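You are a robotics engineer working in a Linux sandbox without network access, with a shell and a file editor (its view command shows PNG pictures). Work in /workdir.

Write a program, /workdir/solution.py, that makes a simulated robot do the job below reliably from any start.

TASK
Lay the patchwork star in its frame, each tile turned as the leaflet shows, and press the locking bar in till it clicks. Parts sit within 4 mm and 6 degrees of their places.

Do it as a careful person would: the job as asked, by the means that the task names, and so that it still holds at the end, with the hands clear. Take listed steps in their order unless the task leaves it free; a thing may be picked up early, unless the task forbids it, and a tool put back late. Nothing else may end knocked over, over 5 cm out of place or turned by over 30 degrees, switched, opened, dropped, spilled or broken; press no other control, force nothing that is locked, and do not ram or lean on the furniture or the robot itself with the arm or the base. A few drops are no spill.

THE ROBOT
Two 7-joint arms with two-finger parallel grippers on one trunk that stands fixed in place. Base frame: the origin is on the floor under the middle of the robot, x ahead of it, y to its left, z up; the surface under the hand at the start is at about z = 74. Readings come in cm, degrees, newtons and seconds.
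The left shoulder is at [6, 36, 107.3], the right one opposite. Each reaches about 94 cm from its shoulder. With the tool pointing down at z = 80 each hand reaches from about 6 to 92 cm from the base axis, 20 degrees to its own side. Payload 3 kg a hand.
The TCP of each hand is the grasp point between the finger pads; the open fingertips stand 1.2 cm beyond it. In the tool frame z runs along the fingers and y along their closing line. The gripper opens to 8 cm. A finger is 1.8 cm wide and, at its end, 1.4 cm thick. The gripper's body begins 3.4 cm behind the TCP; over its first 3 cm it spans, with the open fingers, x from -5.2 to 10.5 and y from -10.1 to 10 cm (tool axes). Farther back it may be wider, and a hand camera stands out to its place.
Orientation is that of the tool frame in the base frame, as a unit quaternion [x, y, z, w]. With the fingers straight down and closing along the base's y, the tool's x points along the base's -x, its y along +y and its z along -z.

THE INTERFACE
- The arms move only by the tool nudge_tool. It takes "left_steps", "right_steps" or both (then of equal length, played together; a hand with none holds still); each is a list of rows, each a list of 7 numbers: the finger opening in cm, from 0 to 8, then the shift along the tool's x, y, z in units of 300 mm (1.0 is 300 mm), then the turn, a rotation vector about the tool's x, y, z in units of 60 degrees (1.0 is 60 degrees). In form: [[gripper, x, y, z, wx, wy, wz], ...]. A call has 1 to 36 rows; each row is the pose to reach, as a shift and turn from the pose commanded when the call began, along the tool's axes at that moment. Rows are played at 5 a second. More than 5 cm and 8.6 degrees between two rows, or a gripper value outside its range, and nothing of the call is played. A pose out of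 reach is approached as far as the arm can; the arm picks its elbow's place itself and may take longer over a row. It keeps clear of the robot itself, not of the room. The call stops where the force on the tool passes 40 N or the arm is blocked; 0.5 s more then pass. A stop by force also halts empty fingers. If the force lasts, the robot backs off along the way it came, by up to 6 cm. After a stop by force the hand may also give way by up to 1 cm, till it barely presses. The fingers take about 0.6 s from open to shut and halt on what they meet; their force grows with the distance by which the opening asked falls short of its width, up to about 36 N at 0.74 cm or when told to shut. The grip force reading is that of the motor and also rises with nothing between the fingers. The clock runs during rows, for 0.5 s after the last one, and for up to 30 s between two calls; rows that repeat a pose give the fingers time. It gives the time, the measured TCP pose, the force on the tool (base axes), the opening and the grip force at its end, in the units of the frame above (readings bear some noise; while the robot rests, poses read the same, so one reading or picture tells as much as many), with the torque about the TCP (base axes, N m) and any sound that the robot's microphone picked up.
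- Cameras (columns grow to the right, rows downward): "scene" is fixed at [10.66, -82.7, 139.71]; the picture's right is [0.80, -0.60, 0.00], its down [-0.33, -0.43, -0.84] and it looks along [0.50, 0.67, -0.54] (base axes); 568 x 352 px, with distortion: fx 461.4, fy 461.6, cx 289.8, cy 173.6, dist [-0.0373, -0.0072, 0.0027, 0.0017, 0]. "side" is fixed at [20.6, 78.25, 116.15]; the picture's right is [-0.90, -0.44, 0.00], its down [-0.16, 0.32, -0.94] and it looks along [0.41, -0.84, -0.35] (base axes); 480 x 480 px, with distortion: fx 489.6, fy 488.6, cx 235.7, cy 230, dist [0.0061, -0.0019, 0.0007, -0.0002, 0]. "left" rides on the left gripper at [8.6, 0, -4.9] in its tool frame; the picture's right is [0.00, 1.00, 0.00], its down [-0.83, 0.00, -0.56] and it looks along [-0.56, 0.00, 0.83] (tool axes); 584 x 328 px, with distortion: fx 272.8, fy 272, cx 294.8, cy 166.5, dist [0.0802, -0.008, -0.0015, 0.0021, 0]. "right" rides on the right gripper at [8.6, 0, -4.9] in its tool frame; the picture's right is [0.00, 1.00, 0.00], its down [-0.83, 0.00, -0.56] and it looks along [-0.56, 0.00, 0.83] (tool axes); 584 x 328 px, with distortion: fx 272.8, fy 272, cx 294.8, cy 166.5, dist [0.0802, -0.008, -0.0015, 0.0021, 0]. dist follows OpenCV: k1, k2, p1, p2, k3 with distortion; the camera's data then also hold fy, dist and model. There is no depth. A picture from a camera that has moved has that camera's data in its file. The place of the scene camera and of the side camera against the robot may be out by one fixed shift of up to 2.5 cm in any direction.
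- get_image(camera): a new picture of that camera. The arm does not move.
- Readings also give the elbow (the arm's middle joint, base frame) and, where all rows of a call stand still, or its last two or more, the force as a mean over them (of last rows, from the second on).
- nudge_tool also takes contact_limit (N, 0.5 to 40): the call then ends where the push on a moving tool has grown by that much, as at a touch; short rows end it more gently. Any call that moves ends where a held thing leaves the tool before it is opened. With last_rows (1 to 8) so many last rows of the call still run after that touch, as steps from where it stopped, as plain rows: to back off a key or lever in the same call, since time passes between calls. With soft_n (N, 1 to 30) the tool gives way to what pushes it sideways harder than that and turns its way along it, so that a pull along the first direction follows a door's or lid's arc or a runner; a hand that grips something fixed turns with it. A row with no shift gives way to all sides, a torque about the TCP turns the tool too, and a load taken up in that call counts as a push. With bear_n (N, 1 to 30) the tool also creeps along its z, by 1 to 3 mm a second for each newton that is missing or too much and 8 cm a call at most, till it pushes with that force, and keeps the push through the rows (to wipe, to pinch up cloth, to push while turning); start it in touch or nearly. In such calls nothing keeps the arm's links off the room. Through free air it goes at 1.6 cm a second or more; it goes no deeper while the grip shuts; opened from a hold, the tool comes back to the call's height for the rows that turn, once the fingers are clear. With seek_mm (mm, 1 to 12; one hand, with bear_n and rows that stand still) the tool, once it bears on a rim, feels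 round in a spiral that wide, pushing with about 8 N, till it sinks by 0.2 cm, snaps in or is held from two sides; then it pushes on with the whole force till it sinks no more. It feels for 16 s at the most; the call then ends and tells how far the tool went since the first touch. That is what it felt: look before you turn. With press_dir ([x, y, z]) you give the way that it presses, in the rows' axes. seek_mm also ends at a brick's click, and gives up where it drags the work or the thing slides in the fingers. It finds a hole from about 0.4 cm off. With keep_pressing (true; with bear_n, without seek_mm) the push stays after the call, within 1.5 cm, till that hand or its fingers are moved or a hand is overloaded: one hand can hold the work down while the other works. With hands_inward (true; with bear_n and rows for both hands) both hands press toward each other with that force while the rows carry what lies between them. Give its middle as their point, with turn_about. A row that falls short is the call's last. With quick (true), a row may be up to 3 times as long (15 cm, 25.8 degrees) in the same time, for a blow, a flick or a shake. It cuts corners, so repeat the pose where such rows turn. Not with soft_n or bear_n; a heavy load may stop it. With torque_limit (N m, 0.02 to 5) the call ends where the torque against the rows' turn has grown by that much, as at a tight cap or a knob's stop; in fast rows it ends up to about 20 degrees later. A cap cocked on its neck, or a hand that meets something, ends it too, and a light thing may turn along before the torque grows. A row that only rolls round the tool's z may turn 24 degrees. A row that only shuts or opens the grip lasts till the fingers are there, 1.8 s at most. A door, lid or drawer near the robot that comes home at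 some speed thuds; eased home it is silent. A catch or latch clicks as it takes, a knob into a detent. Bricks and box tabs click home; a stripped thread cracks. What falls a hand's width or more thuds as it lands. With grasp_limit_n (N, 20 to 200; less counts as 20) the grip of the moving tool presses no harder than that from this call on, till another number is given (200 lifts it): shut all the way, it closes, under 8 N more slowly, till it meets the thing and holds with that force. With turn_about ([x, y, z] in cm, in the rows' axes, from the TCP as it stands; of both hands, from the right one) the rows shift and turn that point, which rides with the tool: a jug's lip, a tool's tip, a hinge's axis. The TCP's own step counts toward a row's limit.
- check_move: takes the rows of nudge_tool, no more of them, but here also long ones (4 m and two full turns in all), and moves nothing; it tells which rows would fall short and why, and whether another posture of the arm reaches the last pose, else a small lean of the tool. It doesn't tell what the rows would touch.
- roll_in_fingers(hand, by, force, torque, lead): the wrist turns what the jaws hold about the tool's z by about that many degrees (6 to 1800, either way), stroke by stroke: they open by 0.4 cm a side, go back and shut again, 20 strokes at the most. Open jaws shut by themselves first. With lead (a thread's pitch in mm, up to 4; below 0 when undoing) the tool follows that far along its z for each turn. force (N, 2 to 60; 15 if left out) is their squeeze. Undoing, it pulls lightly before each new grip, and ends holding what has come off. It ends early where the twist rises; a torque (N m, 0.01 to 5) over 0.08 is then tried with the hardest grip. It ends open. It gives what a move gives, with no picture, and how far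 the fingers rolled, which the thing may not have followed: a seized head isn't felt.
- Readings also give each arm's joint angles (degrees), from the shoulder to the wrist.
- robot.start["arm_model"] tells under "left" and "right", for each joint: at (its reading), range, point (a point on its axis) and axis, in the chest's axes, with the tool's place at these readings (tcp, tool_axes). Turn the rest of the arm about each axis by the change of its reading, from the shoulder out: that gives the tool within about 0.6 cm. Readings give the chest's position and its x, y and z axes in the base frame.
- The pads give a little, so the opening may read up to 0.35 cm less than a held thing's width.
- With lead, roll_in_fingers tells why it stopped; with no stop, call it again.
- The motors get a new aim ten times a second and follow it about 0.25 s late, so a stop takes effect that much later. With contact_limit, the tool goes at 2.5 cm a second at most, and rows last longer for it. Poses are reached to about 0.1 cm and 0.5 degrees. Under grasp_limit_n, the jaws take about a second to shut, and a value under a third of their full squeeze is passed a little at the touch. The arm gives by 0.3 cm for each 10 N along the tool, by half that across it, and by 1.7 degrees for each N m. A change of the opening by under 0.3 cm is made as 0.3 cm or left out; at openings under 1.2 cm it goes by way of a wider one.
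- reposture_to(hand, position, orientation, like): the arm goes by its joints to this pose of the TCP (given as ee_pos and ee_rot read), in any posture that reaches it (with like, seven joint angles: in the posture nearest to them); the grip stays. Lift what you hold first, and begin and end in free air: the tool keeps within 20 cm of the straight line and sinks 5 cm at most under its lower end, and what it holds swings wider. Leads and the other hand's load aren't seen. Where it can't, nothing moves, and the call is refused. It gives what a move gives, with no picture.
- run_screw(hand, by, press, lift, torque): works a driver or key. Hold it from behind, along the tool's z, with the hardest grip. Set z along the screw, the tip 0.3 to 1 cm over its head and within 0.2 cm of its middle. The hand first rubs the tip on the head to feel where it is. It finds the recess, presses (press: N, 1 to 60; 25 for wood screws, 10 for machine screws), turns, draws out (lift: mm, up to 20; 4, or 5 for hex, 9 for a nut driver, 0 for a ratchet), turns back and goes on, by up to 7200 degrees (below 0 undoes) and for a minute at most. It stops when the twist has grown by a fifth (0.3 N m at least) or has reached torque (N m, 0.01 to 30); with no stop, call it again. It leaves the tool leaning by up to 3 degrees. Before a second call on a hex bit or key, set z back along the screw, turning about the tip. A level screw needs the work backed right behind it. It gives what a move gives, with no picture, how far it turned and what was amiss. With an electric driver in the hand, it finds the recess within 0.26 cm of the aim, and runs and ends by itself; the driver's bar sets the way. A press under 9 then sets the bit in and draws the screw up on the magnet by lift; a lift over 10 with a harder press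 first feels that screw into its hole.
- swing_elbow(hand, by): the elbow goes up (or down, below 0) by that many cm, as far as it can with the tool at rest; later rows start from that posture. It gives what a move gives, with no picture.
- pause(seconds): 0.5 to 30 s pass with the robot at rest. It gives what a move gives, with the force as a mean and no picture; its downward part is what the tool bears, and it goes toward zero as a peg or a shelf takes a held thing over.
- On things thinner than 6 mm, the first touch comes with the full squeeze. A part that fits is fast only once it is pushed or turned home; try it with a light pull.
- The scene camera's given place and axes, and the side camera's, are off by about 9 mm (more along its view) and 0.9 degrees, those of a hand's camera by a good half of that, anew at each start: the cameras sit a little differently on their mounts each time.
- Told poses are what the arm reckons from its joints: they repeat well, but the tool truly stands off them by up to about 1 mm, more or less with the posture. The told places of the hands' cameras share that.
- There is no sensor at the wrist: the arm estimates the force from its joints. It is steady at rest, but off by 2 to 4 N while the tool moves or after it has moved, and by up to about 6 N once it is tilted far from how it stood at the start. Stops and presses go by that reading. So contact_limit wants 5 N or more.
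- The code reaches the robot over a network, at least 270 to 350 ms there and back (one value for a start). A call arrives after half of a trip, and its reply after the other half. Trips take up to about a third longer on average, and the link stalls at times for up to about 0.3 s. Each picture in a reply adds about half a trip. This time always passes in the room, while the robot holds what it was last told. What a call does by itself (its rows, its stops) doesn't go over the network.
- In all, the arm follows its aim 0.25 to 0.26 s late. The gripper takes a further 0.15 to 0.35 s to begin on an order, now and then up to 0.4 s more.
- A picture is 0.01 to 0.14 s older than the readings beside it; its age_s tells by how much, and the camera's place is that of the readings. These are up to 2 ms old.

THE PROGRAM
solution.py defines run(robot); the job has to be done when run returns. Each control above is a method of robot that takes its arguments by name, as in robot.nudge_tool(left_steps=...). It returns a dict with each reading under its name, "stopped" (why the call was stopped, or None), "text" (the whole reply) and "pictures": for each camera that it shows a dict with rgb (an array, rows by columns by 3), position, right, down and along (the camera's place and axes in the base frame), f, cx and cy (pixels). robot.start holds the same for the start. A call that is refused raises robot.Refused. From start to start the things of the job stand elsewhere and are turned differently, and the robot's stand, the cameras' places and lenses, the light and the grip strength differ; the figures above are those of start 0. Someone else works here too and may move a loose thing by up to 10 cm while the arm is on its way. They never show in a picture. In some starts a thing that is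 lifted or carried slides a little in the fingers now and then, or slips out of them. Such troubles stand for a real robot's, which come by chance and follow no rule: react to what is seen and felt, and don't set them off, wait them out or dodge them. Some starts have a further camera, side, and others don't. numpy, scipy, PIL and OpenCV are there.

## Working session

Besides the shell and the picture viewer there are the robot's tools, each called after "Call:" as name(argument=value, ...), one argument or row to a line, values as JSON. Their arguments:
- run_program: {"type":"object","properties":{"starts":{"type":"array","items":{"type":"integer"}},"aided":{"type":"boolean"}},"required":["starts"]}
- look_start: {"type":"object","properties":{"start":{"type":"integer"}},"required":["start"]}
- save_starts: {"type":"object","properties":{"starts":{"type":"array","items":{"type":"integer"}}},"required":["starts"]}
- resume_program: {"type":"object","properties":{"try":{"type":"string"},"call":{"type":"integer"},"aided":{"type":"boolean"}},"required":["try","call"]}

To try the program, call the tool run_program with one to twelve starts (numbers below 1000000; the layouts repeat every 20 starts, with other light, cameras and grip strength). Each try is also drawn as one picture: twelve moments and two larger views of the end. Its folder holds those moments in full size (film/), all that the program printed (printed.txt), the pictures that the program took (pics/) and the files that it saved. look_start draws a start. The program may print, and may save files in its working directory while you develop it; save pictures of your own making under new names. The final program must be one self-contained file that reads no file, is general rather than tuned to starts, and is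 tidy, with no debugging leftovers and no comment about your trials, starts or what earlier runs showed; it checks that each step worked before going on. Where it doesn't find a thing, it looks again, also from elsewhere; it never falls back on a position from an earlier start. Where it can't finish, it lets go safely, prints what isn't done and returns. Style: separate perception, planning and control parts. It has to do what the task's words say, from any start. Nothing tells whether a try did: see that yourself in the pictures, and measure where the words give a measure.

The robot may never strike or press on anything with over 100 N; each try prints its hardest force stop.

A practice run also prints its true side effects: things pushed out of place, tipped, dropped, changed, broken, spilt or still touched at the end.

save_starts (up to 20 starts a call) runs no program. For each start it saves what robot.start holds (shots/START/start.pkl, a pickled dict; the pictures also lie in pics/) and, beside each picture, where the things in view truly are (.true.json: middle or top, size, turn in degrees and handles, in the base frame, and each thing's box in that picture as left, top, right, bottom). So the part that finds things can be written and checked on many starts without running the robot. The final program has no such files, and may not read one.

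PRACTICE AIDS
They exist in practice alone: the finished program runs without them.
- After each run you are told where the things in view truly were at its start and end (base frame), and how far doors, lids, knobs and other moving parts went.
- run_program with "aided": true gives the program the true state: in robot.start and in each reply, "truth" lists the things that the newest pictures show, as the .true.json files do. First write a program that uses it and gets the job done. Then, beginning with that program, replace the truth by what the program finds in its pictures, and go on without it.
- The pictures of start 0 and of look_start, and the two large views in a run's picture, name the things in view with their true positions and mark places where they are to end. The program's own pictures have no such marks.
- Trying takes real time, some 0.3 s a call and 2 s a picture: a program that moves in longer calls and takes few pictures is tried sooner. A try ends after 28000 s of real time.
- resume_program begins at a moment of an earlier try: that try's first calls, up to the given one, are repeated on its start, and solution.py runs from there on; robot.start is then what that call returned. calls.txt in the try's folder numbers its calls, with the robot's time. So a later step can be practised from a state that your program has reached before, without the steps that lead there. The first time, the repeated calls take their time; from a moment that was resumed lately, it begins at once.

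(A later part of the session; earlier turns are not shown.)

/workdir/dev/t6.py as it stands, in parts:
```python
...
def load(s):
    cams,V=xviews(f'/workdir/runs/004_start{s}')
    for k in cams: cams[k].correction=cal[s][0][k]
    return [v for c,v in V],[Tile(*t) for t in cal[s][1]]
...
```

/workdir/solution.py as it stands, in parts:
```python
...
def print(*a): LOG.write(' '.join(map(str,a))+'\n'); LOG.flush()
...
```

```bash
cd /workdir && grep -n -i -E "click|sound|hear" runs/005_start5/log.txt | cut -c1-900 | head; echo ----; grep -n -E "^(press|in0)" runs/005_start5/log.txt | cut -c1-1200
```

```text
46:press r [52.59, 6.01, 77.16] e [-0.06, 0.02, 1.69] [0.0, 0.2, 0.2] dt 5.7 F [-2.5, -2.3, 3.0] gap 0.0 20.7 {'stopped': "stopped in row 24 (right hand): the force on the tool changed by as much as was asked; the commanded pose now lies on the row's line, as far along as the tool got", 'heard': 'snap', 'stopped in row 24 (right hand)': "the force on the tool changed by as much as was asked; the commanded pose now lies on the row's line, as far along as the tool got"}
----
34:in0.6 r [52.59, 6.01, 78.96] e [0.01, 0.02, 0.03] [-0.4, 0.1, 0.2] dt 1.9 F [-1.5, 0.8, 3.2] gap 1.44 29.8 
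35:in0.5 r [52.59, 6.01, 78.86] e [0.01, 0.03, 0.11] [-0.5, 0.0, 0.2] dt 1.4 F [-2.4, 0.1, 5.8] gap 1.44 30.9 
36:in0.4 r [52.59, 6.01, 78.76] e [0.01, 0.03, 0.21] [-0.5, 0.0, 0.2] dt 1.4 F [-2.6, -0.1, 6.0] gap 1.44 29.7 
37:in0.3 r [52.59, 6.01, 78.66] e [-0.03, 0.01, -0.07] [-0.1, 0.1, 0.2] dt 1.4 F [-1.1, -1.1, 0.1] gap 1.44 30.2 
38:in0.2 r [52.59, 6.01, 78.56] e [-0.02, 0.02, -0.06] [-0.1, 0.1, 0.2] dt 1.4 F [-0.6, -1.4, -0.1] gap 1.44 29.5 
39:in0.1 r [52.59, 6.01, 78.46] e [-0.02, 0.05, -0.03] [0.0, 0.2, 0.2] dt 1.4 F [-0.1, -1.2, 1.1] gap 1.44 29.8 
46:press r [52.59, 6.01, 77.16] e [-0.06, 0.02, 1.69] [0.0, 0.2, 0.2] dt 5.7 F [-2.5, -2.3, 3.0] gap 0.0 20.7 {'stopped': "stopped in row 24 (right hand): the force on the tool changed by as much as was asked; the commanded pose now lies on the row's line, as far along as the tool got", 'heard': 'snap', 'stopped in row 24 (right hand)': "the force on the tool changed by as much as was asked; the commanded pose now lies on the row's line, as far along as the tool got"}
```

```bash
cd /workdir && cat runs/005_start5/log.txt | cut -c1-330 | sed -n 22,60p; cat solution.py | sed -n 60,200p
```

```text
pic 4 left rt 1.0
lookat l [55.0, 17.0, 96.0] e [0.06, -0.01, 0.0] [0.2, -0.3, 0.2] dt 1.9 F [1.4, -2.3, -0.8] gap 8.0 0.1 
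pic 5 left rt 1.3
show r [55.0, -5.0, 92.0] e [-0.04, 0.02, -0.04] [-0.1, 0.1, -0.2] dt 3.9 F [-1.4, -0.7, 1.1] gap 1.44 29.1 
pic 6 left rt 1.1
lookat l [55.0, 9.0, 90.0] e [0.05, 0.04, -0.07] [0.2, -0.2, -0.0] dt 2.3 F [0.8, -1.1, 0.3] gap 8.0 0.0 
pic 7 left rt 1.3
 l [50.0, 45.0, 103.0] e [-0.01, 0.07, 0.04] [-0.2, 0.0, 0.2] dt 4.1 F [-0.5, -1.4, -0.9] gap 8.0 0.1 
above r [52.59, 6.01, 80.36] e [-0.01, 0.0, -0.04] [-0.1, 0.1, 0.2] dt 2.4 F [-1.1, -0.1, 0.5] gap 1.44 30.5 
pic 8 right rt 1.2
low r [52.59, 6.01, 79.16] e [0.0, 0.01, -0.03] [-0.1, 0.1, 0.2] dt 2.3 F [-0.5, -1.8, -0.7] gap 1.44 30.5 
pic 9 right rt 1.3
in0.6 r [52.59, 6.01, 78.96] e [0.01, 0.02, 0.03] [-0.4, 0.1, 0.2] dt 1.9 F [-1.5, 0.8, 3.2] gap 1.44 29.8 
in0.5 r [52.59, 6.01, 78.86] e [0.01, 0.03, 0.11] [-0.5, 0.0, 0.2] dt 1.4 F [-2.4, 0.1, 5.8] gap 1.44 30.9 
in0.4 r [52.59, 6.01, 78.76] e [0.01, 0.03, 0.21] [-0.5, 0.0, 0.2] dt 1.4 F [-2.6, -0.1, 6.0] gap 1.44 29.7 
in0.3 r [52.59, 6.01, 78.66] e [-0.03, 0.01, -0.07] [-0.1, 0.1, 0.2] dt 1.4 F [-1.1, -1.1, 0.1] gap 1.44 30.2 
in0.2 r [52.59, 6.01, 78.56] e [-0.02, 0.02, -0.06] [-0.1, 0.1, 0.2] dt 1.4 F [-0.6, -1.4, -0.1] gap 1.44 29.5 
in0.1 r [52.59, 6.01, 78.46] e [-0.02, 0.05, -0.03] [0.0, 0.2, 0.2] dt 1.4 F [-0.1, -1.2, 1.1] gap 1.44 29.8 
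pic 10 right rt 1.3
open r [52.59, 6.01, 78.46] e [-0.03, 0.04, -0.03] [0.0, 0.2, 0.2] dt 2.0 F [-0.2, -1.2, 1.1] gap 3.06 0.1 
up r [52.59, 6.01, 81.36] e [-0.04, -0.05, -0.03] [0.0, 0.0, 0.2] dt 1.0 F [-0.3, -1.3, 0.6] gap 3.06 0.0 
pic 11 right rt 0.9
shut r [52.59, 6.01, 81.36] e [-0.04, -0.02, -0.03] [0.0, 0.2, 0.2] dt 1.8 F [-0.2, -0.9, 0.3] gap 0.0 20.8 
over r [52.59, 6.01, 79.66] e [-0.01, 0.05, 0.02] [0.0, 0.0, 0.2] dt 1.0 F [-1.9, -0.4, 1.1] gap 0.0 20.6 
press r [52.59, 6.01, 77.16] e [-0.06, 0.02, 1.69] [0.0, 0.2, 0.2] dt 5.7 F [-2.5, -2.3, 3.0] gap 0.0 20.7 {'stopped': "stopped in row 24 (right hand): the force on the tool changed by as much as was asked; the commanded pose now lies on the row's line, as far along as the tool got", 'heard': 'snap', 'stopped in row 24 (right ha
up r [52.59, 6.01, 82.36] e [0.0, 0.01, -0.06] [0.1, -0.2, -0.5] dt 1.2 F [-0.5, -1.7, -0.8] gap 7.96 0.2 
pic 12 right rt 0.9
    x.mv(h,[55,-5,92],down(90),tag='show')
    x.mv('left',[55,17,88],down(-90,-25),tag='lookat'); x.pic('left')
    x.mv(h,[55,-5,92],down(0),tag='show'); x.pic('left')
    x.mv('left',[55,17,96],down(-90,-45),tag='lookat'); x.pic('left')
    x.mv(h,[55,-5,92],down(90),tag='show'); x.pic('left')
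    x.mv('left',[55,9,90],down(-90,-25),tag='lookat'); x.pic('left')
    x.mv('left',[50,45,103],down(0))
    hx,hy=62.35-9.76,6.01; z0=75.81+1.8+1.2-.45
    x.mv(h,[hx,hy,z0+2],down(90),hold=2,tag='above'); x.pic(h)
    x.mv(h,[hx,hy,z0+.8],step=.4,hold=1,tag='low'); x.pic(h)
    for z in(.6,.5,.4,.3,.2,.1): x.mv(h,[hx,hy,z0+z],hold=2,tag='in%.1f'%z)
    x.pic(h)
    x.mv(h,[hx,hy,z0+.1],g=3,tag='open')
    x.mv(h,[hx,hy,z0+3],tag='up'); x.pic(h); x.mv(h,[hx,hy,z0+3],g=0,tag='shut')
    x.mv(h,[hx,hy,z0+1.3],tag='over')
    x.mv(h,[hx,hy,z0-1.2],step=.1,contact_limit=36,tag='press')
    x.mv(h,[hx,hy,z0+4],g=8,tag='up'); x.pic(h)
```

```bash
cd /workdir && cat dev/src/34_frame.py dev/src/36_bar.py dev/t2.py dev/t6.py dev/lib.py dev/xbase.py
```

```text
# =============================================================================
# Perception: frame and leaflet
# =============================================================================
def frame_lines():
    """The top edges of the walls and the floor's open edge: (start, end, inward)."""
    near, inner, outer, top = FRAME_NEAR, FRAME_INNER, FRAME_OUTER, FRAME_WALL
    lines = [((outer, -outer, top), (outer, outer, top), -X),
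             ((inner, -inner, top), (inner, inner, top), X),
             ((near, -inner, 0), (near, 0, 0), X), ((near, 0, 0), (near, inner, 0), X)]
    for side in (-1, 1):
        for a, b in ((near, 0), (0, inner)):
            lines.append(((a, side * outer, top), (b, side * outer, top), -side * Y))
            lines.append(((a, side * inner, top), (b, side * inner, top), side * Y))
        lines.append(((near, side * inner, top), (near, side * outer, top), X))
    return [(np.array(a, float), np.array(b, float), inward) for a, b, inward in lines]


def frame_edges(blockers):
    def edges_of(view, p):
        edges = []
        for start, end, inward in frame_lines():
            beside = np.linspace(start, end, 12)[1:-1] + 0.5 * inward
            likeness = like_face(view, p, beside, blockers)
            if likeness:
                edges.append(Edge(start, end, inward, likeness))
        return edges
    return edges_of


def spot_frame(views, xs, ys, floor_z, blockers=()):
    """The frame's rough pose: a square of wood with the mat all round it."""
    plan = Plan(xs, ys, floor_z + FRAME_WALL / 2, 0.35)

    def stencils(a, b):
        beyond = np.maximum(np.maximum(a, abs(b)) - FRAME_OUTER, FRAME_NEAR - a)
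        return (beyond < 0) & (beyond > -1.3), (beyond > 0.2) & (beyond < 1.6)

    score, p = plan.best_match(plan.mosaic(views, "beech", blockers), 17.0, np.arange(-30, 31, 2), stencils)
    return p @ shift(z=-FRAME_WALL / 2) if score > 0.45 else None


def fit_frame(views, start, spread=FLAT, reaches=(0.5, 0.25, 0.1), blockers=()):
    return fit_edges(views, start, frame_edges(blockers), spread, reaches, blockers)


def find_leaflet(views, xs, ys, table_z):
    """The leaflet's pose, from the foot line of its paper and then its side edges."""
    plan = Plan(xs, ys, table_z + MAT_THICKNESS, 0.5)
    half = LEAFLET_WIDTH / 2

    def stencils(a, b):
        before = (a < -0.5) & (a > -2.5) & (abs(b) < half)
        beside = (a > -0.5) & (a < 2.0) & (abs(b) > half + 0.5) & (abs(b) < half + 6)
        return (a > 0) & (a < 1.5) & (abs(b) < half), before | beside

    score, p = plan.best_match(plan.mosaic(views, "paper"), 28.0, np.arange(-20, 21, 2), stencils)
    if score < 0.45:
        return None

    def edges_of(view, _):
        up = rotation(Y, LEAFLET_LEAN) @ Z
        return [Edge(side * half * Y + low * up, side * half * Y + (low + 7) * up, -side * Y,
                     like_share(view, "paper")) for side in (-1, 1) for low in (1, 8)]

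    spread = np.array([0.5, 1.0, 0.02, 0.05, 0.05, 1.5])
    return fit_edges(views, p @ shift(x=0.7, z=-MAT_THICKNESS), edges_of, spread, (1.5, 0.6)).pose


# =============================================================================
# Perception: the locking bar
# =============================================================================
def box_edges(half, eye):
    """A box's edges as seen from the eye: (start, end, inward, face normal, on the outline)."""
    axes = np.eye(3)
    for run in range(3):
        i, j = (k for k in range(3) if k != run)
        for si, sj in itertools.product((-1, 1), repeat=2):
            middle = si * half[i] * axes[i] + sj * half[j] * axes[j]
            normals = (si * axes[i], sj * axes[j])
            facing = [unit(eye - middle) @ n for n in normals]
            front = int(np.argmax(facing))
            if facing[front] > 0.1:
                yield (middle - half[run] * axes[run], middle + half[run] * axes[run],
                       -normals[1 - front], normals[front], facing[1 - front] < 0.03)


def bar_edges(with_ridges):
    def edges_of(view, p):
        edges = []
        for start, end, inward, _, on_outline in box_edges(BAR_HALF, apply(inverse(p), view.eye)):
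            parts = 2 if np.linalg.norm(end - start) > 5 else 1
            stops = np.linspace(start, end, parts + 1)
            for a, b in zip(stops, stops[1:]):
                if on_outline:
                    edges.append(Edge(a, b, inward, like_share(view, "walnut")))
                elif with_ridges:
                    likeness = like_face(view, p, np.linspace(a, b, 9)[1:-1] + 0.35 * inward)
                    if likeness:
                        edges.append(Edge(a, b, inward, likeness))
        return edges
    return edges_of


def spot_bar(views, xs, ys, z, blockers=()):
    """The bar's rough place, taken to lie level: a strip of dark wood of its length."""
    plan = Plan(xs, ys, z, 0.35)

    def stencils(a, b):
        inside = (abs(a) < BAR_HALF[0]) & (abs(b) < 0.8)
        flanks = (abs(a) < BAR_HALF[0]) & (abs(b) > 2.2) & (abs(b) < 3.0)
        tips = (abs(a) > BAR_HALF[0] + 0.7) & (abs(a) < BAR_HALF[0] + 2.5) & (abs(b) < 1.5)
        return inside, flanks | tips

    score, p = plan.best_match(plan.mosaic(views, "walnut", blockers), 12.0, np.arange(-90, 90, 3), stencils)
    return p if score > 0.45 else None


def peg_points(p):
    """Points on the outer part of each peg's axis."""
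    return [apply(p, [(x, 0, -BAR_HALF[2] - PEG_LENGTH * k) for k in (0.5, 0.75, 1.0)]) for x in (-PEG_X, PEG_X)]


def peg_evidence(views, p, blockers=()):
    """Mean contrast between where the pegs would show and the same spots further along the bar."""
    body = [Box(p, BAR_HALF), *blockers]
    contrasts = []
    for view in views:
        for points in peg_points(p):
            trio = np.stack([points + k * 1.1 * p[:3, 0] for k in (0, -1, 1)])
            seen = view.shows(trio, body).all(0)
            if seen.any():
                peg, before, after = np.log(view.sample(view.project(trio[:, seen])) + 8.0)
                apart = np.minimum(np.linalg.norm(peg - before, axis=1), np.linalg.norm(peg - after, axis=1))
                contrasts.append(min(np.mean(apart - 0.5 * np.linalg.norm(before - after, axis=1)), 0.6))
    return contrasts


def fit_bar(views, start, spread, reaches=(0.3, 0.12), blockers=()):
    return fit_edges(views, start, bar_edges(True), spread, reaches, blockers)


from lib import *
def bundle(cams,V,tiles,flat,zs,vn=None):
    nt=len(tiles); names=list(cams)
    pri=[t.pose.copy() for t in tiles]; dz=0
    for reach in (1.0,0.5,0.15):
        S=[]
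        for k,t in enumerate(tiles):
            for vi,(c,v) in enumerate(V):
                top=apply(t.pose,np.array([(1,-1,1),(1,1,1),(-1,1,1),(-1,-1,1)])*TILE_HALF)
                if not v.shows(top).all() or unit(v.eye-t.pose[:3,3])@t.pose[:3,2]<0.4: continue
                f=fit_tile([v],t,FREE,(reach,0.3,0.15))
                if f.support()>0.8: S.append((k,names.index(c),vi,f.sightings[0]))
        n=6*nt+13
        for it in range(6):
            H=np.zeros((n,n)); g=np.zeros(n); R=[]
            for k,t in enumerate(tiles):
                W=stiffness(FLAT if flat[k] else FREE); J=np.zeros((6,n)); J[:,6*k:6*k+6]=np.eye(6); J[2,-1]=-1
                e=offset_from(pri[k],t.pose); e[2]-=dz; H+=J.T@W@J; g+=J.T@W@e
            H[-1,-1]+=1/zs**2; g[-1]+=dz/zs**2
            for j,c in enumerate(names):
                W=stiffness(np.array([.5,.5,.5,.6,.6,.6])); a=6*nt+6*j; H[a:a+6,a:a+6]+=W; g[a:a+6]+=W@offset_from(np.eye(4),cams[c].correction)
            for k,j,vi,s in S:
                e,Jt,Jc=s.errors(tiles[k].pose); J=np.hstack([Jt,Jc]); idx=np.r_[6*k:6*k+6,6*nt+6*j:6*nt+6*j+6]
                w=J.T*robust_weights(e,[10,5,3,2,1.5,1][it]); H[np.ix_(idx,idx)]+=w@J; g[idx]+=w@e; R+=list(e)
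            d=-np.linalg.solve(H,g); dz+=d[-1]
            for k,t in enumerate(tiles): t.pose=stepped(t.pose,d[6*k:6*k+6])
            for j,c in enumerate(names): cams[c].correction=cams[c].correction@stepped(np.eye(4),d[6*nt+6*j:6*nt+6*j+6])
    return dz,np.array(R),S
if __name__=='__main__':
  out={}
  for s in (0,5,10,16,17,19):
    for zs in (1.0,0.01):
        cams,V=xviews(f'/workdir/runs/004_start{s}'); T=truth(s)
        tiles=[Tile({'pl':'plain','st':'star','pi':'pinwheel'}[t['name'][:2]],level_pose(t['centre'],t['yaw'])) for t in T]
        dz,R,S=bundle(cams,V,tiles,[t['tilt']==0 for t in T],zs)
        E=np.array([[*(a.pose[:3,3]-t['centre']),wrap(yaw_of(a.pose)-t['yaw']),tilt_of(a.pose)-t['tilt']] for a,t in zip(tiles,T)])
        print(s,'dz %.2f'%dz,'rms px %.2f'%np.sqrt((R**2).mean()),len(S),'mean',E.mean(0),'sd',E.std(0),[np.r_[(o:=offset_from(np.eye(4),c.correction))[:3],np.degrees(o[3:])] for c in cams.values()])
    out[s]=({k:c.correction for k,c in cams.items()},[(t.kind,t.pose) for t in tiles])
  pickle.dump(out,open('cal004.pkl','wb'))
from lib import *
from scipy.optimize import least_squares
cal=pickle.load(open('cal004.pkl','rb'))
ims=[]
def load(s):
    cams,V=xviews(f'/workdir/runs/004_start{s}')
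    for k in cams: cams[k].correction=cal[s][0][k]
    return [v for c,v in V],[Tile(*t) for t in cal[s][1]]
for s in (0,5,10,16,17,19):
    V,tiles=load(s); t0=time.time(); B=[t.box() for t in tiles]
    S=[V[i] for i in(0,1,2,3,9,10,11,12)]
    p=spot_frame(S,(45,100),(-35,35),75.8); f=fit_frame(S+[V[4],V[13]],p,blockers=B); t1=time.time()
    L=find_leaflet(S,(60,110),(-60,45),74); t2=time.time()
    b=spot_bar(S,(40,105),(-75,10),76,leaflet_boxes(L)); t3=time.time()
    print(s,'frame',p[:3,3],yaw_of(p),f.pose[:3,3],'%.2f'%yaw_of(f.pose),'%.2f'%f.support(),'leaf',L[:3,3]-f.pose[:3,3],'%.1f'%yaw_of(L),'bar',b[:3,3],yaw_of(b),'%.1f %.1f %.1f'%(t1-t0,t2-t1,t3-t2))
    BV=[v for v in V[9:] if v.shows(apply(b,[(k,0,0) for k in range(-8,9)])).mean()>.5]
    if s==0:
        cams,W=xviews('/workdir/runs/003_start0'); cams['right'].correction=cal[0][0]['right']; BV+=[W[i][1] for i in(9,10,11,12)]
    c=fit_edges(BV,b,bar_edges(False),np.array([1,1,1,8,8,8.]),(1.0,.6),B).pose; R=[]
    for roll in range(0,180,30):
        g=fit_edges(BV,c@turn(X,roll),bar_edges(False),FREE,(.5,.3),B); g=fit_bar(BV,g.pose,FREE,blockers=B); R.append(g)
    print('   ',len(BV),[(round(np.degrees(np.arctan2(g.pose[2,1],g.pose[2,2]))),g.hits()) for g in R]); g=max(R,key=lambda g:g.hits())
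    ev=[peg_evidence(BV,g.pose@turn(X,a),B) for a in (0,180,90,270)]; print('   peg',[np.round(e,1).tolist() for e in ev])
    P=g.pose@turn(X,180*int(sum(ev[1])>sum(ev[0])))
    def res(x): return np.concatenate([Sighting(s.view,s.points*x[6:9]/BAR_HALF,s.normals,0,0).errors(stepped(g.pose,x[:6]))[0] for s in g.sightings if len(s.points)])
    r=least_squares(res,np.r_[np.zeros(6),BAR_HALF],loss='cauchy',f_scale=.5); print('   size',2*r.x[6:],np.median(abs(r.fun)),P[:3,3],P[:3,2])
    v=max(BV,key=lambda v:v.pixels_per_cm(P[:3,3])); im=canvas(v,1.2); drawbox(im,v,Box(P,BAR_HALF),sc=1.2)
    for x in(-6,6): drawbox(im,v,Box(P@shift(x,0,-BAR_HALF[2]-PEG_LENGTH/2),np.array([.4,.4,PEG_LENGTH/2])),(255,255,0),1.2)
    for b in leaflet_boxes(L): drawbox(im,v,b,(0,0,255),1.2)
    ims.append(im)
sheet(ims)
import glob,os,pickle,json,sys,time
_src=''.join(open(f).read() for f in sorted(glob.glob('/workdir/dev/src/*.py')))
open('/tmp/_all.py','w').write(_src)
exec(compile(_src,'/tmp/_all.py','exec'))
np.set_printoptions(precision=2,suppress=True,linewidth=200)
def truth(s):
    T={}
    for f in glob.glob(f'/workdir/shots/{s%20}/pics/*.true.json'):
        for t in json.load(open(f))['things']: T[tuple(t['centre'])]=t
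    return list(T.values())
def xviews(run):
    cams={'left':Camera(),'right':Camera()}
    return cams,[(c,View(p,cams[c],8.0)) for c,p,_ in pickle.load(open(run+'/pics.pkl','rb')) if c in cams]
def canvas(v,sc=2):
    im=np.clip(v.rgb[:,:,::-1],0,255).astype(np.uint8).copy(); im[v.free==0]//=2
    return cv2.resize(im,None,fx=sc,fy=sc,interpolation=cv2.INTER_CUBIC)
def line(im,v,a,b,col,sc=2):
    u=(v.project(np.array([a,b]))+0.5)*sc-0.5
    if abs(u).max()<5000: cv2.line(im,tuple((u[0]*16).astype(int).tolist()),tuple((u[1]*16).astype(int).tolist()),col,1,cv2.LINE_AA,4)
def drawbox(im,v,b,col=(0,255,0),sc=2,top=False):
    c=b.corners()
    for i in range(8):
        for k in(1,2,4):
            if not i&k and (not top or i&1): line(im,v,c[i],c[i|k],col,sc)
def sheet(ims,name='sheet',cols=2,flip=True):
    ims=[i[::-1,::-1] if flip else i for i in ims]
    while len(ims)%cols: ims.append(ims[0]*0)
    cv2.imwrite(f'/workdir/view/{name}.png',np.vstack([np.hstack(ims[i:i+cols]) for i in range(0,len(ims),cols)]))
import math, pickle, time
import numpy as np, cv2
from scipy.spatial.transform import Rotation as Rot

def down(yaw=0., lean=0., roll=0.):
    return Rot.from_euler('z',yaw,degrees=True).as_matrix()@np.diag([-1.,1,-1])@Rot.from_euler('yx',[lean,roll],degrees=True).as_matrix()
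class X:
    def __init__(s,robot):
        s.r=robot; s.last=robot.start; s.g={h:min(8.,robot.start[h+'_finger_gap']) for h in('left','right')}; s.n=0; s.pics=[]
    def pose(s,h): return np.array(s.last[h+'_ee_pos']),Rot.from_quat(s.last[h+'_ee_rot']).as_matrix()
    def rows(s,h,p,R,g,step=3.,ang=7.):
        p0,R0=s.pose(h); d=R0.T@(np.array(p)-p0); w=Rot.from_matrix(R0.T@R).as_rotvec(degrees=True)
        n=max(1,math.ceil(max(np.linalg.norm(d)/step,np.linalg.norm(w)/ang)))
        return [[g,*(d*k/n/30),*(w*k/n/60)] for k in range(1,n+1)]
    def go(s,h,p,R=None,g=None,step=3.,ang=7.,hold=1,verbose=False,**kw):
        if R is None: R=s.pose(h)[1]
        if g is not None: s.g[h]=g
        while True:
            rows=s.rows(h,p,R,s.g[h],step,ang); part=len(rows)>36-hold
            rows=rows[:36] if part else rows+rows[-1:]*hold
            t=time.time()
            s.last=s.r.nudge_tool(**{h+'_steps':[[float(x) for x in r] for r in rows]},**kw)
            if not part or s.last['stopped']: break
        p1,R1=s.pose(h)
        print(h,'go',np.round(p,2),'err',np.round(p1-p,2),np.round(Rot.from_matrix(R1@R.T).as_rotvec(degrees=True),2),'t',s.last['clock'],'rt %.1f'%(time.time()-t),s.last['stopped'],'F',s.last[h+'_ft_force'],'gap',s.last[h+'_finger_gap'],s.last[h+'_finger_force'],'q',s.last[h+'_joint angles'])
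        if verbose: print(s.last['text'],list(s.last.keys()))
        return s.last
    def pic(s,c):
        t=time.time(); r=s.r.get_image(camera=c); p=r['pictures'][c]
        s.pics.append((c,p,s.pose(c) if c in('left','right') else None)); pickle.dump(s.pics,open('pics.pkl','wb'))
        print('pic',len(s.pics)-1,c,'rt %.1f'%(time.time()-t)); return r
```

View /workdir/runs/005_start5/film.png

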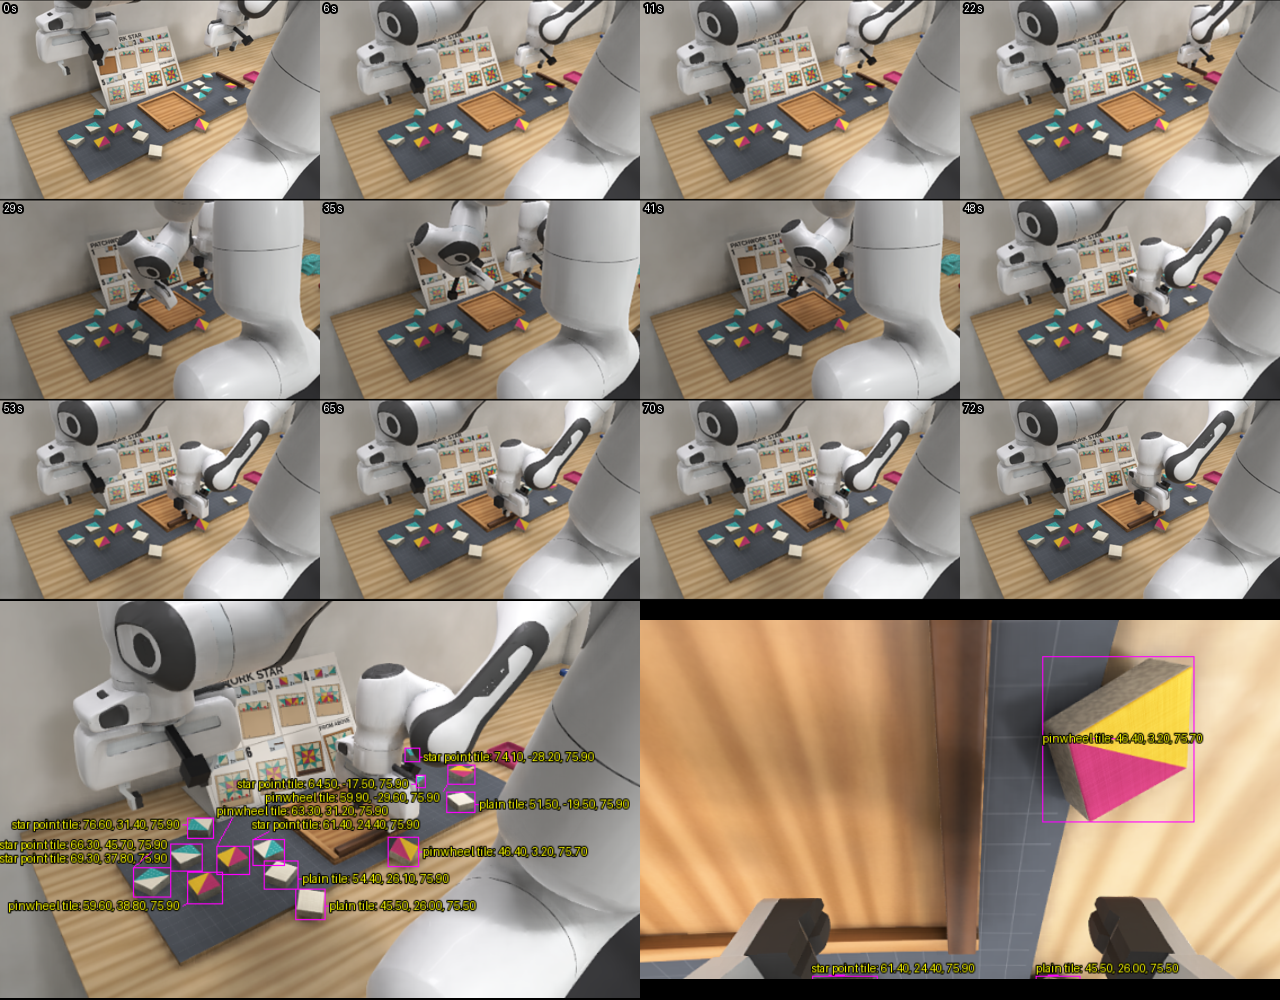

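```bash
cd /workdir && sed -n 1,60p solution.py; python3 -c "
import pickle
s=pickle.load(open('shots/0/start.pkl','rb'))
print(s.keys())
import json
print(json.dumps(s['arm_model'])[:2500])
print(s['text'][:3000])
"
```

```text
import math, pickle, time
import numpy as np, cv2
from scipy.spatial.transform import Rotation as Rot

def down(yaw=0., lean=0., roll=0.):
    return Rot.from_euler('z',yaw,degrees=True).as_matrix()@np.diag([-1.,1,-1])@Rot.from_euler('yx',[lean,roll],degrees=True).as_matrix()
class X:
    def __init__(s,robot):
        s.r=robot; s.last=robot.start; s.g={h:min(8.,robot.start[h+'_finger_gap']) for h in('left','right')}; s.n=0; s.pics=[]
    def pose(s,h): return np.array(s.last[h+'_ee_pos']),Rot.from_quat(s.last[h+'_ee_rot']).as_matrix()
    def rows(s,h,p,R,g,step=3.,ang=7.):
        p0,R0=s.pose(h); d=R0.T@(np.array(p)-p0); w=Rot.from_matrix(R0.T@R).as_rotvec(degrees=True)
        n=max(1,math.ceil(max(np.linalg.norm(d)/step,np.linalg.norm(w)/ang)))
        return [[g,*(d*k/n/30),*(w*k/n/60)] for k in range(1,n+1)]
    def go(s,h,p,R=None,g=None,step=3.,ang=7.,hold=1,verbose=False,**kw):
        if R is None: R=s.pose(h)[1]
        if g is not None: s.g[h]=g
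        while True:
            rows=s.rows(h,p,R,s.g[h],step,ang); part=len(rows)>36-hold
            rows=rows[:36] if part else rows+rows[-1:]*hold
            t=time.time()
            s.last=s.r.nudge_tool(**{h+'_steps':[[float(x) for x in r] for r in rows]},**kw)
            if not part or s.last['stopped']: break
        p1,R1=s.pose(h)
        print(h,'go',np.round(p,2),'err',np.round(p1-p,2),np.round(Rot.from_matrix(R1@R.T).as_rotvec(degrees=True),2),'t',s.last['clock'],'rt %.1f'%(time.time()-t),s.last['stopped'],'F',s.last[h+'_ft_force'],'gap',s.last[h+'_finger_gap'],s.last[h+'_finger_force'],'q',s.last[h+'_joint angles'])
        if verbose: print(s.last['text'],list(s.last.keys()))
        return s.last
    def pic(s,c):
        t=time.time(); r=s.r.get_image(camera=c); p=r['pictures'][c]
        s.pics.append((c,p,s.pose(c) if c in('left','right') else None)); pickle.dump(s.pics,open('pics.pkl','wb'))
        print('pic',len(s.pics)-1,c,'rt %.1f'%(time.time()-t)); return r
LOG=open('log.txt','w')
def print(*a): LOG.write(' '.join(map(str,a))+'\n'); LOG.flush()
class C(X):
    def __init__(s,robot):
        X.__init__(s,robot); s.cmd={h:X.pose(s,h) for h in('left','right')}
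    def mv(s,h,p,R=None,g=None,step=3.,ang=7.,hold=0,tag='',**kw):
        p0,R0=s.cmd[h]; R=R0 if R is None else R; p=np.array(p,float)
        if g is not None: s.g[h]=g
        d=R0.T@(p-p0); w=Rot.from_matrix(R0.T@R).as_rotvec(degrees=True)
        n=max(1,math.ceil(max(np.linalg.norm(d)/step,np.linalg.norm(w)/ang)))
        rows=[[float(v) for v in [s.g[h],*(d*k/n/30),*(w*k/n/60)]] for k in range(1,n+1)]; rows+=rows[-1:]*hold
        t=s.last['clock']; s.last=s.r.nudge_tool(**{h+'_steps':rows},**kw); p1,R1=s.pose(h)
        s.cmd[h]=(p1,R1) if s.last['stopped'] else (p,R)
        extra={k:v for k,v in s.last.items() if not k.startswith(('left_','right_','chest','right joints','left joints')) and k not in('text','clock','pictures','truth') and v}
        print(tag,h[0],p.round(2).tolist(),'e',np.round(p1-p,2).tolist(),np.round(Rot.from_matrix(R1@R.T).as_rotvec(degrees=True),1).tolist(),'dt %.1f'%(s.last['clock']-t),'F',s.last[h+'_ft_force'],'gap',s.last[h+'_finger_gap'],s.last[h+'_finger_force'],extra or '')
def run(robot):
    x=C(robot); h='right'
    x.mv('left',[50,45,103],down(0))
    x.mv(h,[60,-15,90],down(0),tag='far')
    x.mv(h,[60,-15,90],tag='same')
    x.mv(h,[60,-15,90],hold=3,tag='same')
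    for d in(.05,.1,.15,.1,0): x.mv(h,[60+d,-15,90],tag='tiny')
    x.mv(h,[64,-25,84],down(40),hold=2,tag='far')
    x.mv(h,[64.39,-33.98,82],down(0),g=4,hold=2,tag='far'); x.pic(h)
    zt=77.62+1.2-0.45
    x.mv(h,[64.39,-33.98,zt],step=.7,hold=1,contact_limit=8,tag='down')
    x.mv(h,[64.39,-33.98,zt],g=0,tag='grip'); x.pic(h)
    x.mv(h,[64.39,-33.98,85],tag='lift'); x.pic(h)
    x.mv(h,[55,-5,92],down(90),tag='show')
dict_keys(['stopped', 'text', 'clock', 'left_ee_pos', 'left_ee_rot', 'left_ft_force', 'left_torque', 'left_finger_gap', 'left_finger_force', 'left_joint angles', 'left_elbow', 'right_ee_pos', 'right_ee_rot', 'right_ft_force', 'right_torque', 'right_finger_gap', 'right_finger_force', 'right_joint angles', 'right_elbow', 'chest position', 'chest axes', 'pictures', 'arm_model'])
{"left": {"at": [3.63, -15.84, 5.85, 138.74, 1.87, 57.01, 8.2], "range": [[-164.0, 164.0], [-99.0, 99.0], [-164.0, 164.0], [6.0, 174.0], [-164.0, 164.0], [-33.0, 179.0], [-209.0, 119.0]], "point": [[6.0, 36.0, 0.0], [6.0, 36.0, 0.0], [-2.61, 36.55, 30.4], [5.22, 35.21, 32.64], [41.5, 29.69, 18.67], [41.5, 29.69, 18.67], [50.22, 28.43, 7.97]], "axis": [[0.0, 0.0, -1.0], [0.0632, 0.998, 0.0], [0.2725, -0.0173, -0.962], [0.1608, 0.9866, 0.0278], [-0.8304, 0.12, 0.5441], [0.1433, 0.9897, 0.0005], [-0.0006, -0.0004, 1.0]], "slides": [false, false, false, false, false, false, false], "tcp": [50.23, 28.44, -2.03], "tool_axes": [[-1.0, 0.0006, -0.0006], [0.0006, 1.0, 0.0004], [0.0006, 0.0004, -1.0]]}, "right": {"at": [15.61, -1.51, 4.64, 127.47, 0.15, 54.03, 20.19], "range": [[-164.0, 164.0], [-99.0, 99.0], [-164.0, 164.0], [6.0, 174.0], [-164.0, 164.0], [-33.0, 179.0], [-209.0, 119.0]], "point": [[6.0, -36.0, 0.0], [6.0, -36.0, 0.0], [5.2, -36.22, 31.59], [12.94, -33.37, 31.81], [46.66, -20.97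, 15.93], [46.66, -20.97, 15.93], [54.92, -17.94, 5.23]], "axis": [[0.0, 0.0, 1.0], [-0.269, 0.9631, 0.0], [-0.0253, -0.0071, 0.9997], [-0.346, 0.9382, -0.0021], [0.7598, 0.2789, -0.5873], [-0.3445, 0.9388, 0.0], [0.0002, 0.0001, -1.0]], "slides": [false, false, false, false, false, false, false], "tcp": [54.92, -17.94, -4.77], "tool_axes": [[-1.0, 0.0007, -0.0002], [0.0007, 1.0, 0.0001], [0.0002, 0.0001, -1.0]]}}
clock: 0.0
left_ee_pos: [50.24, 28.44, 105.28]
left_ee_rot: [0.0, 1.0, 0.0, 0.0]
left_ft_force: [0.0, 0.0, 0.0]
left_torque: [0.0, 0.0, 0.0]
left_finger_gap: 8.02
left_finger_force: 0.0
left_joint angles: [3.6, -15.8, 5.8, 138.7, 1.9, 57.0, 8.2]
left_elbow: [5.2, 35.21, 139.91]
right_ee_pos: [54.93, -17.96, 102.53]
right_ee_rot: [0.001, 1.0, 0.0, 0.0]
right_ft_force: [0.0, 0.0, 0.0]
right_torque: [0.0, 0.0, 0.0]
right_finger_gap: 8.02
right_finger_force: 0.0
right_joint angles: [15.6, -1.5, 4.6, 127.5, 0.2, 54.0, 20.2]
right_elbow: [12.89, -33.41, 139.1]
chest position: [-0.02, -0.01, 107.29]
chest axes: [[1.0, -0.0002, 0.0], [0.0002, 1.0, 0.0], [0.0, 0.0, 1.0]]
```

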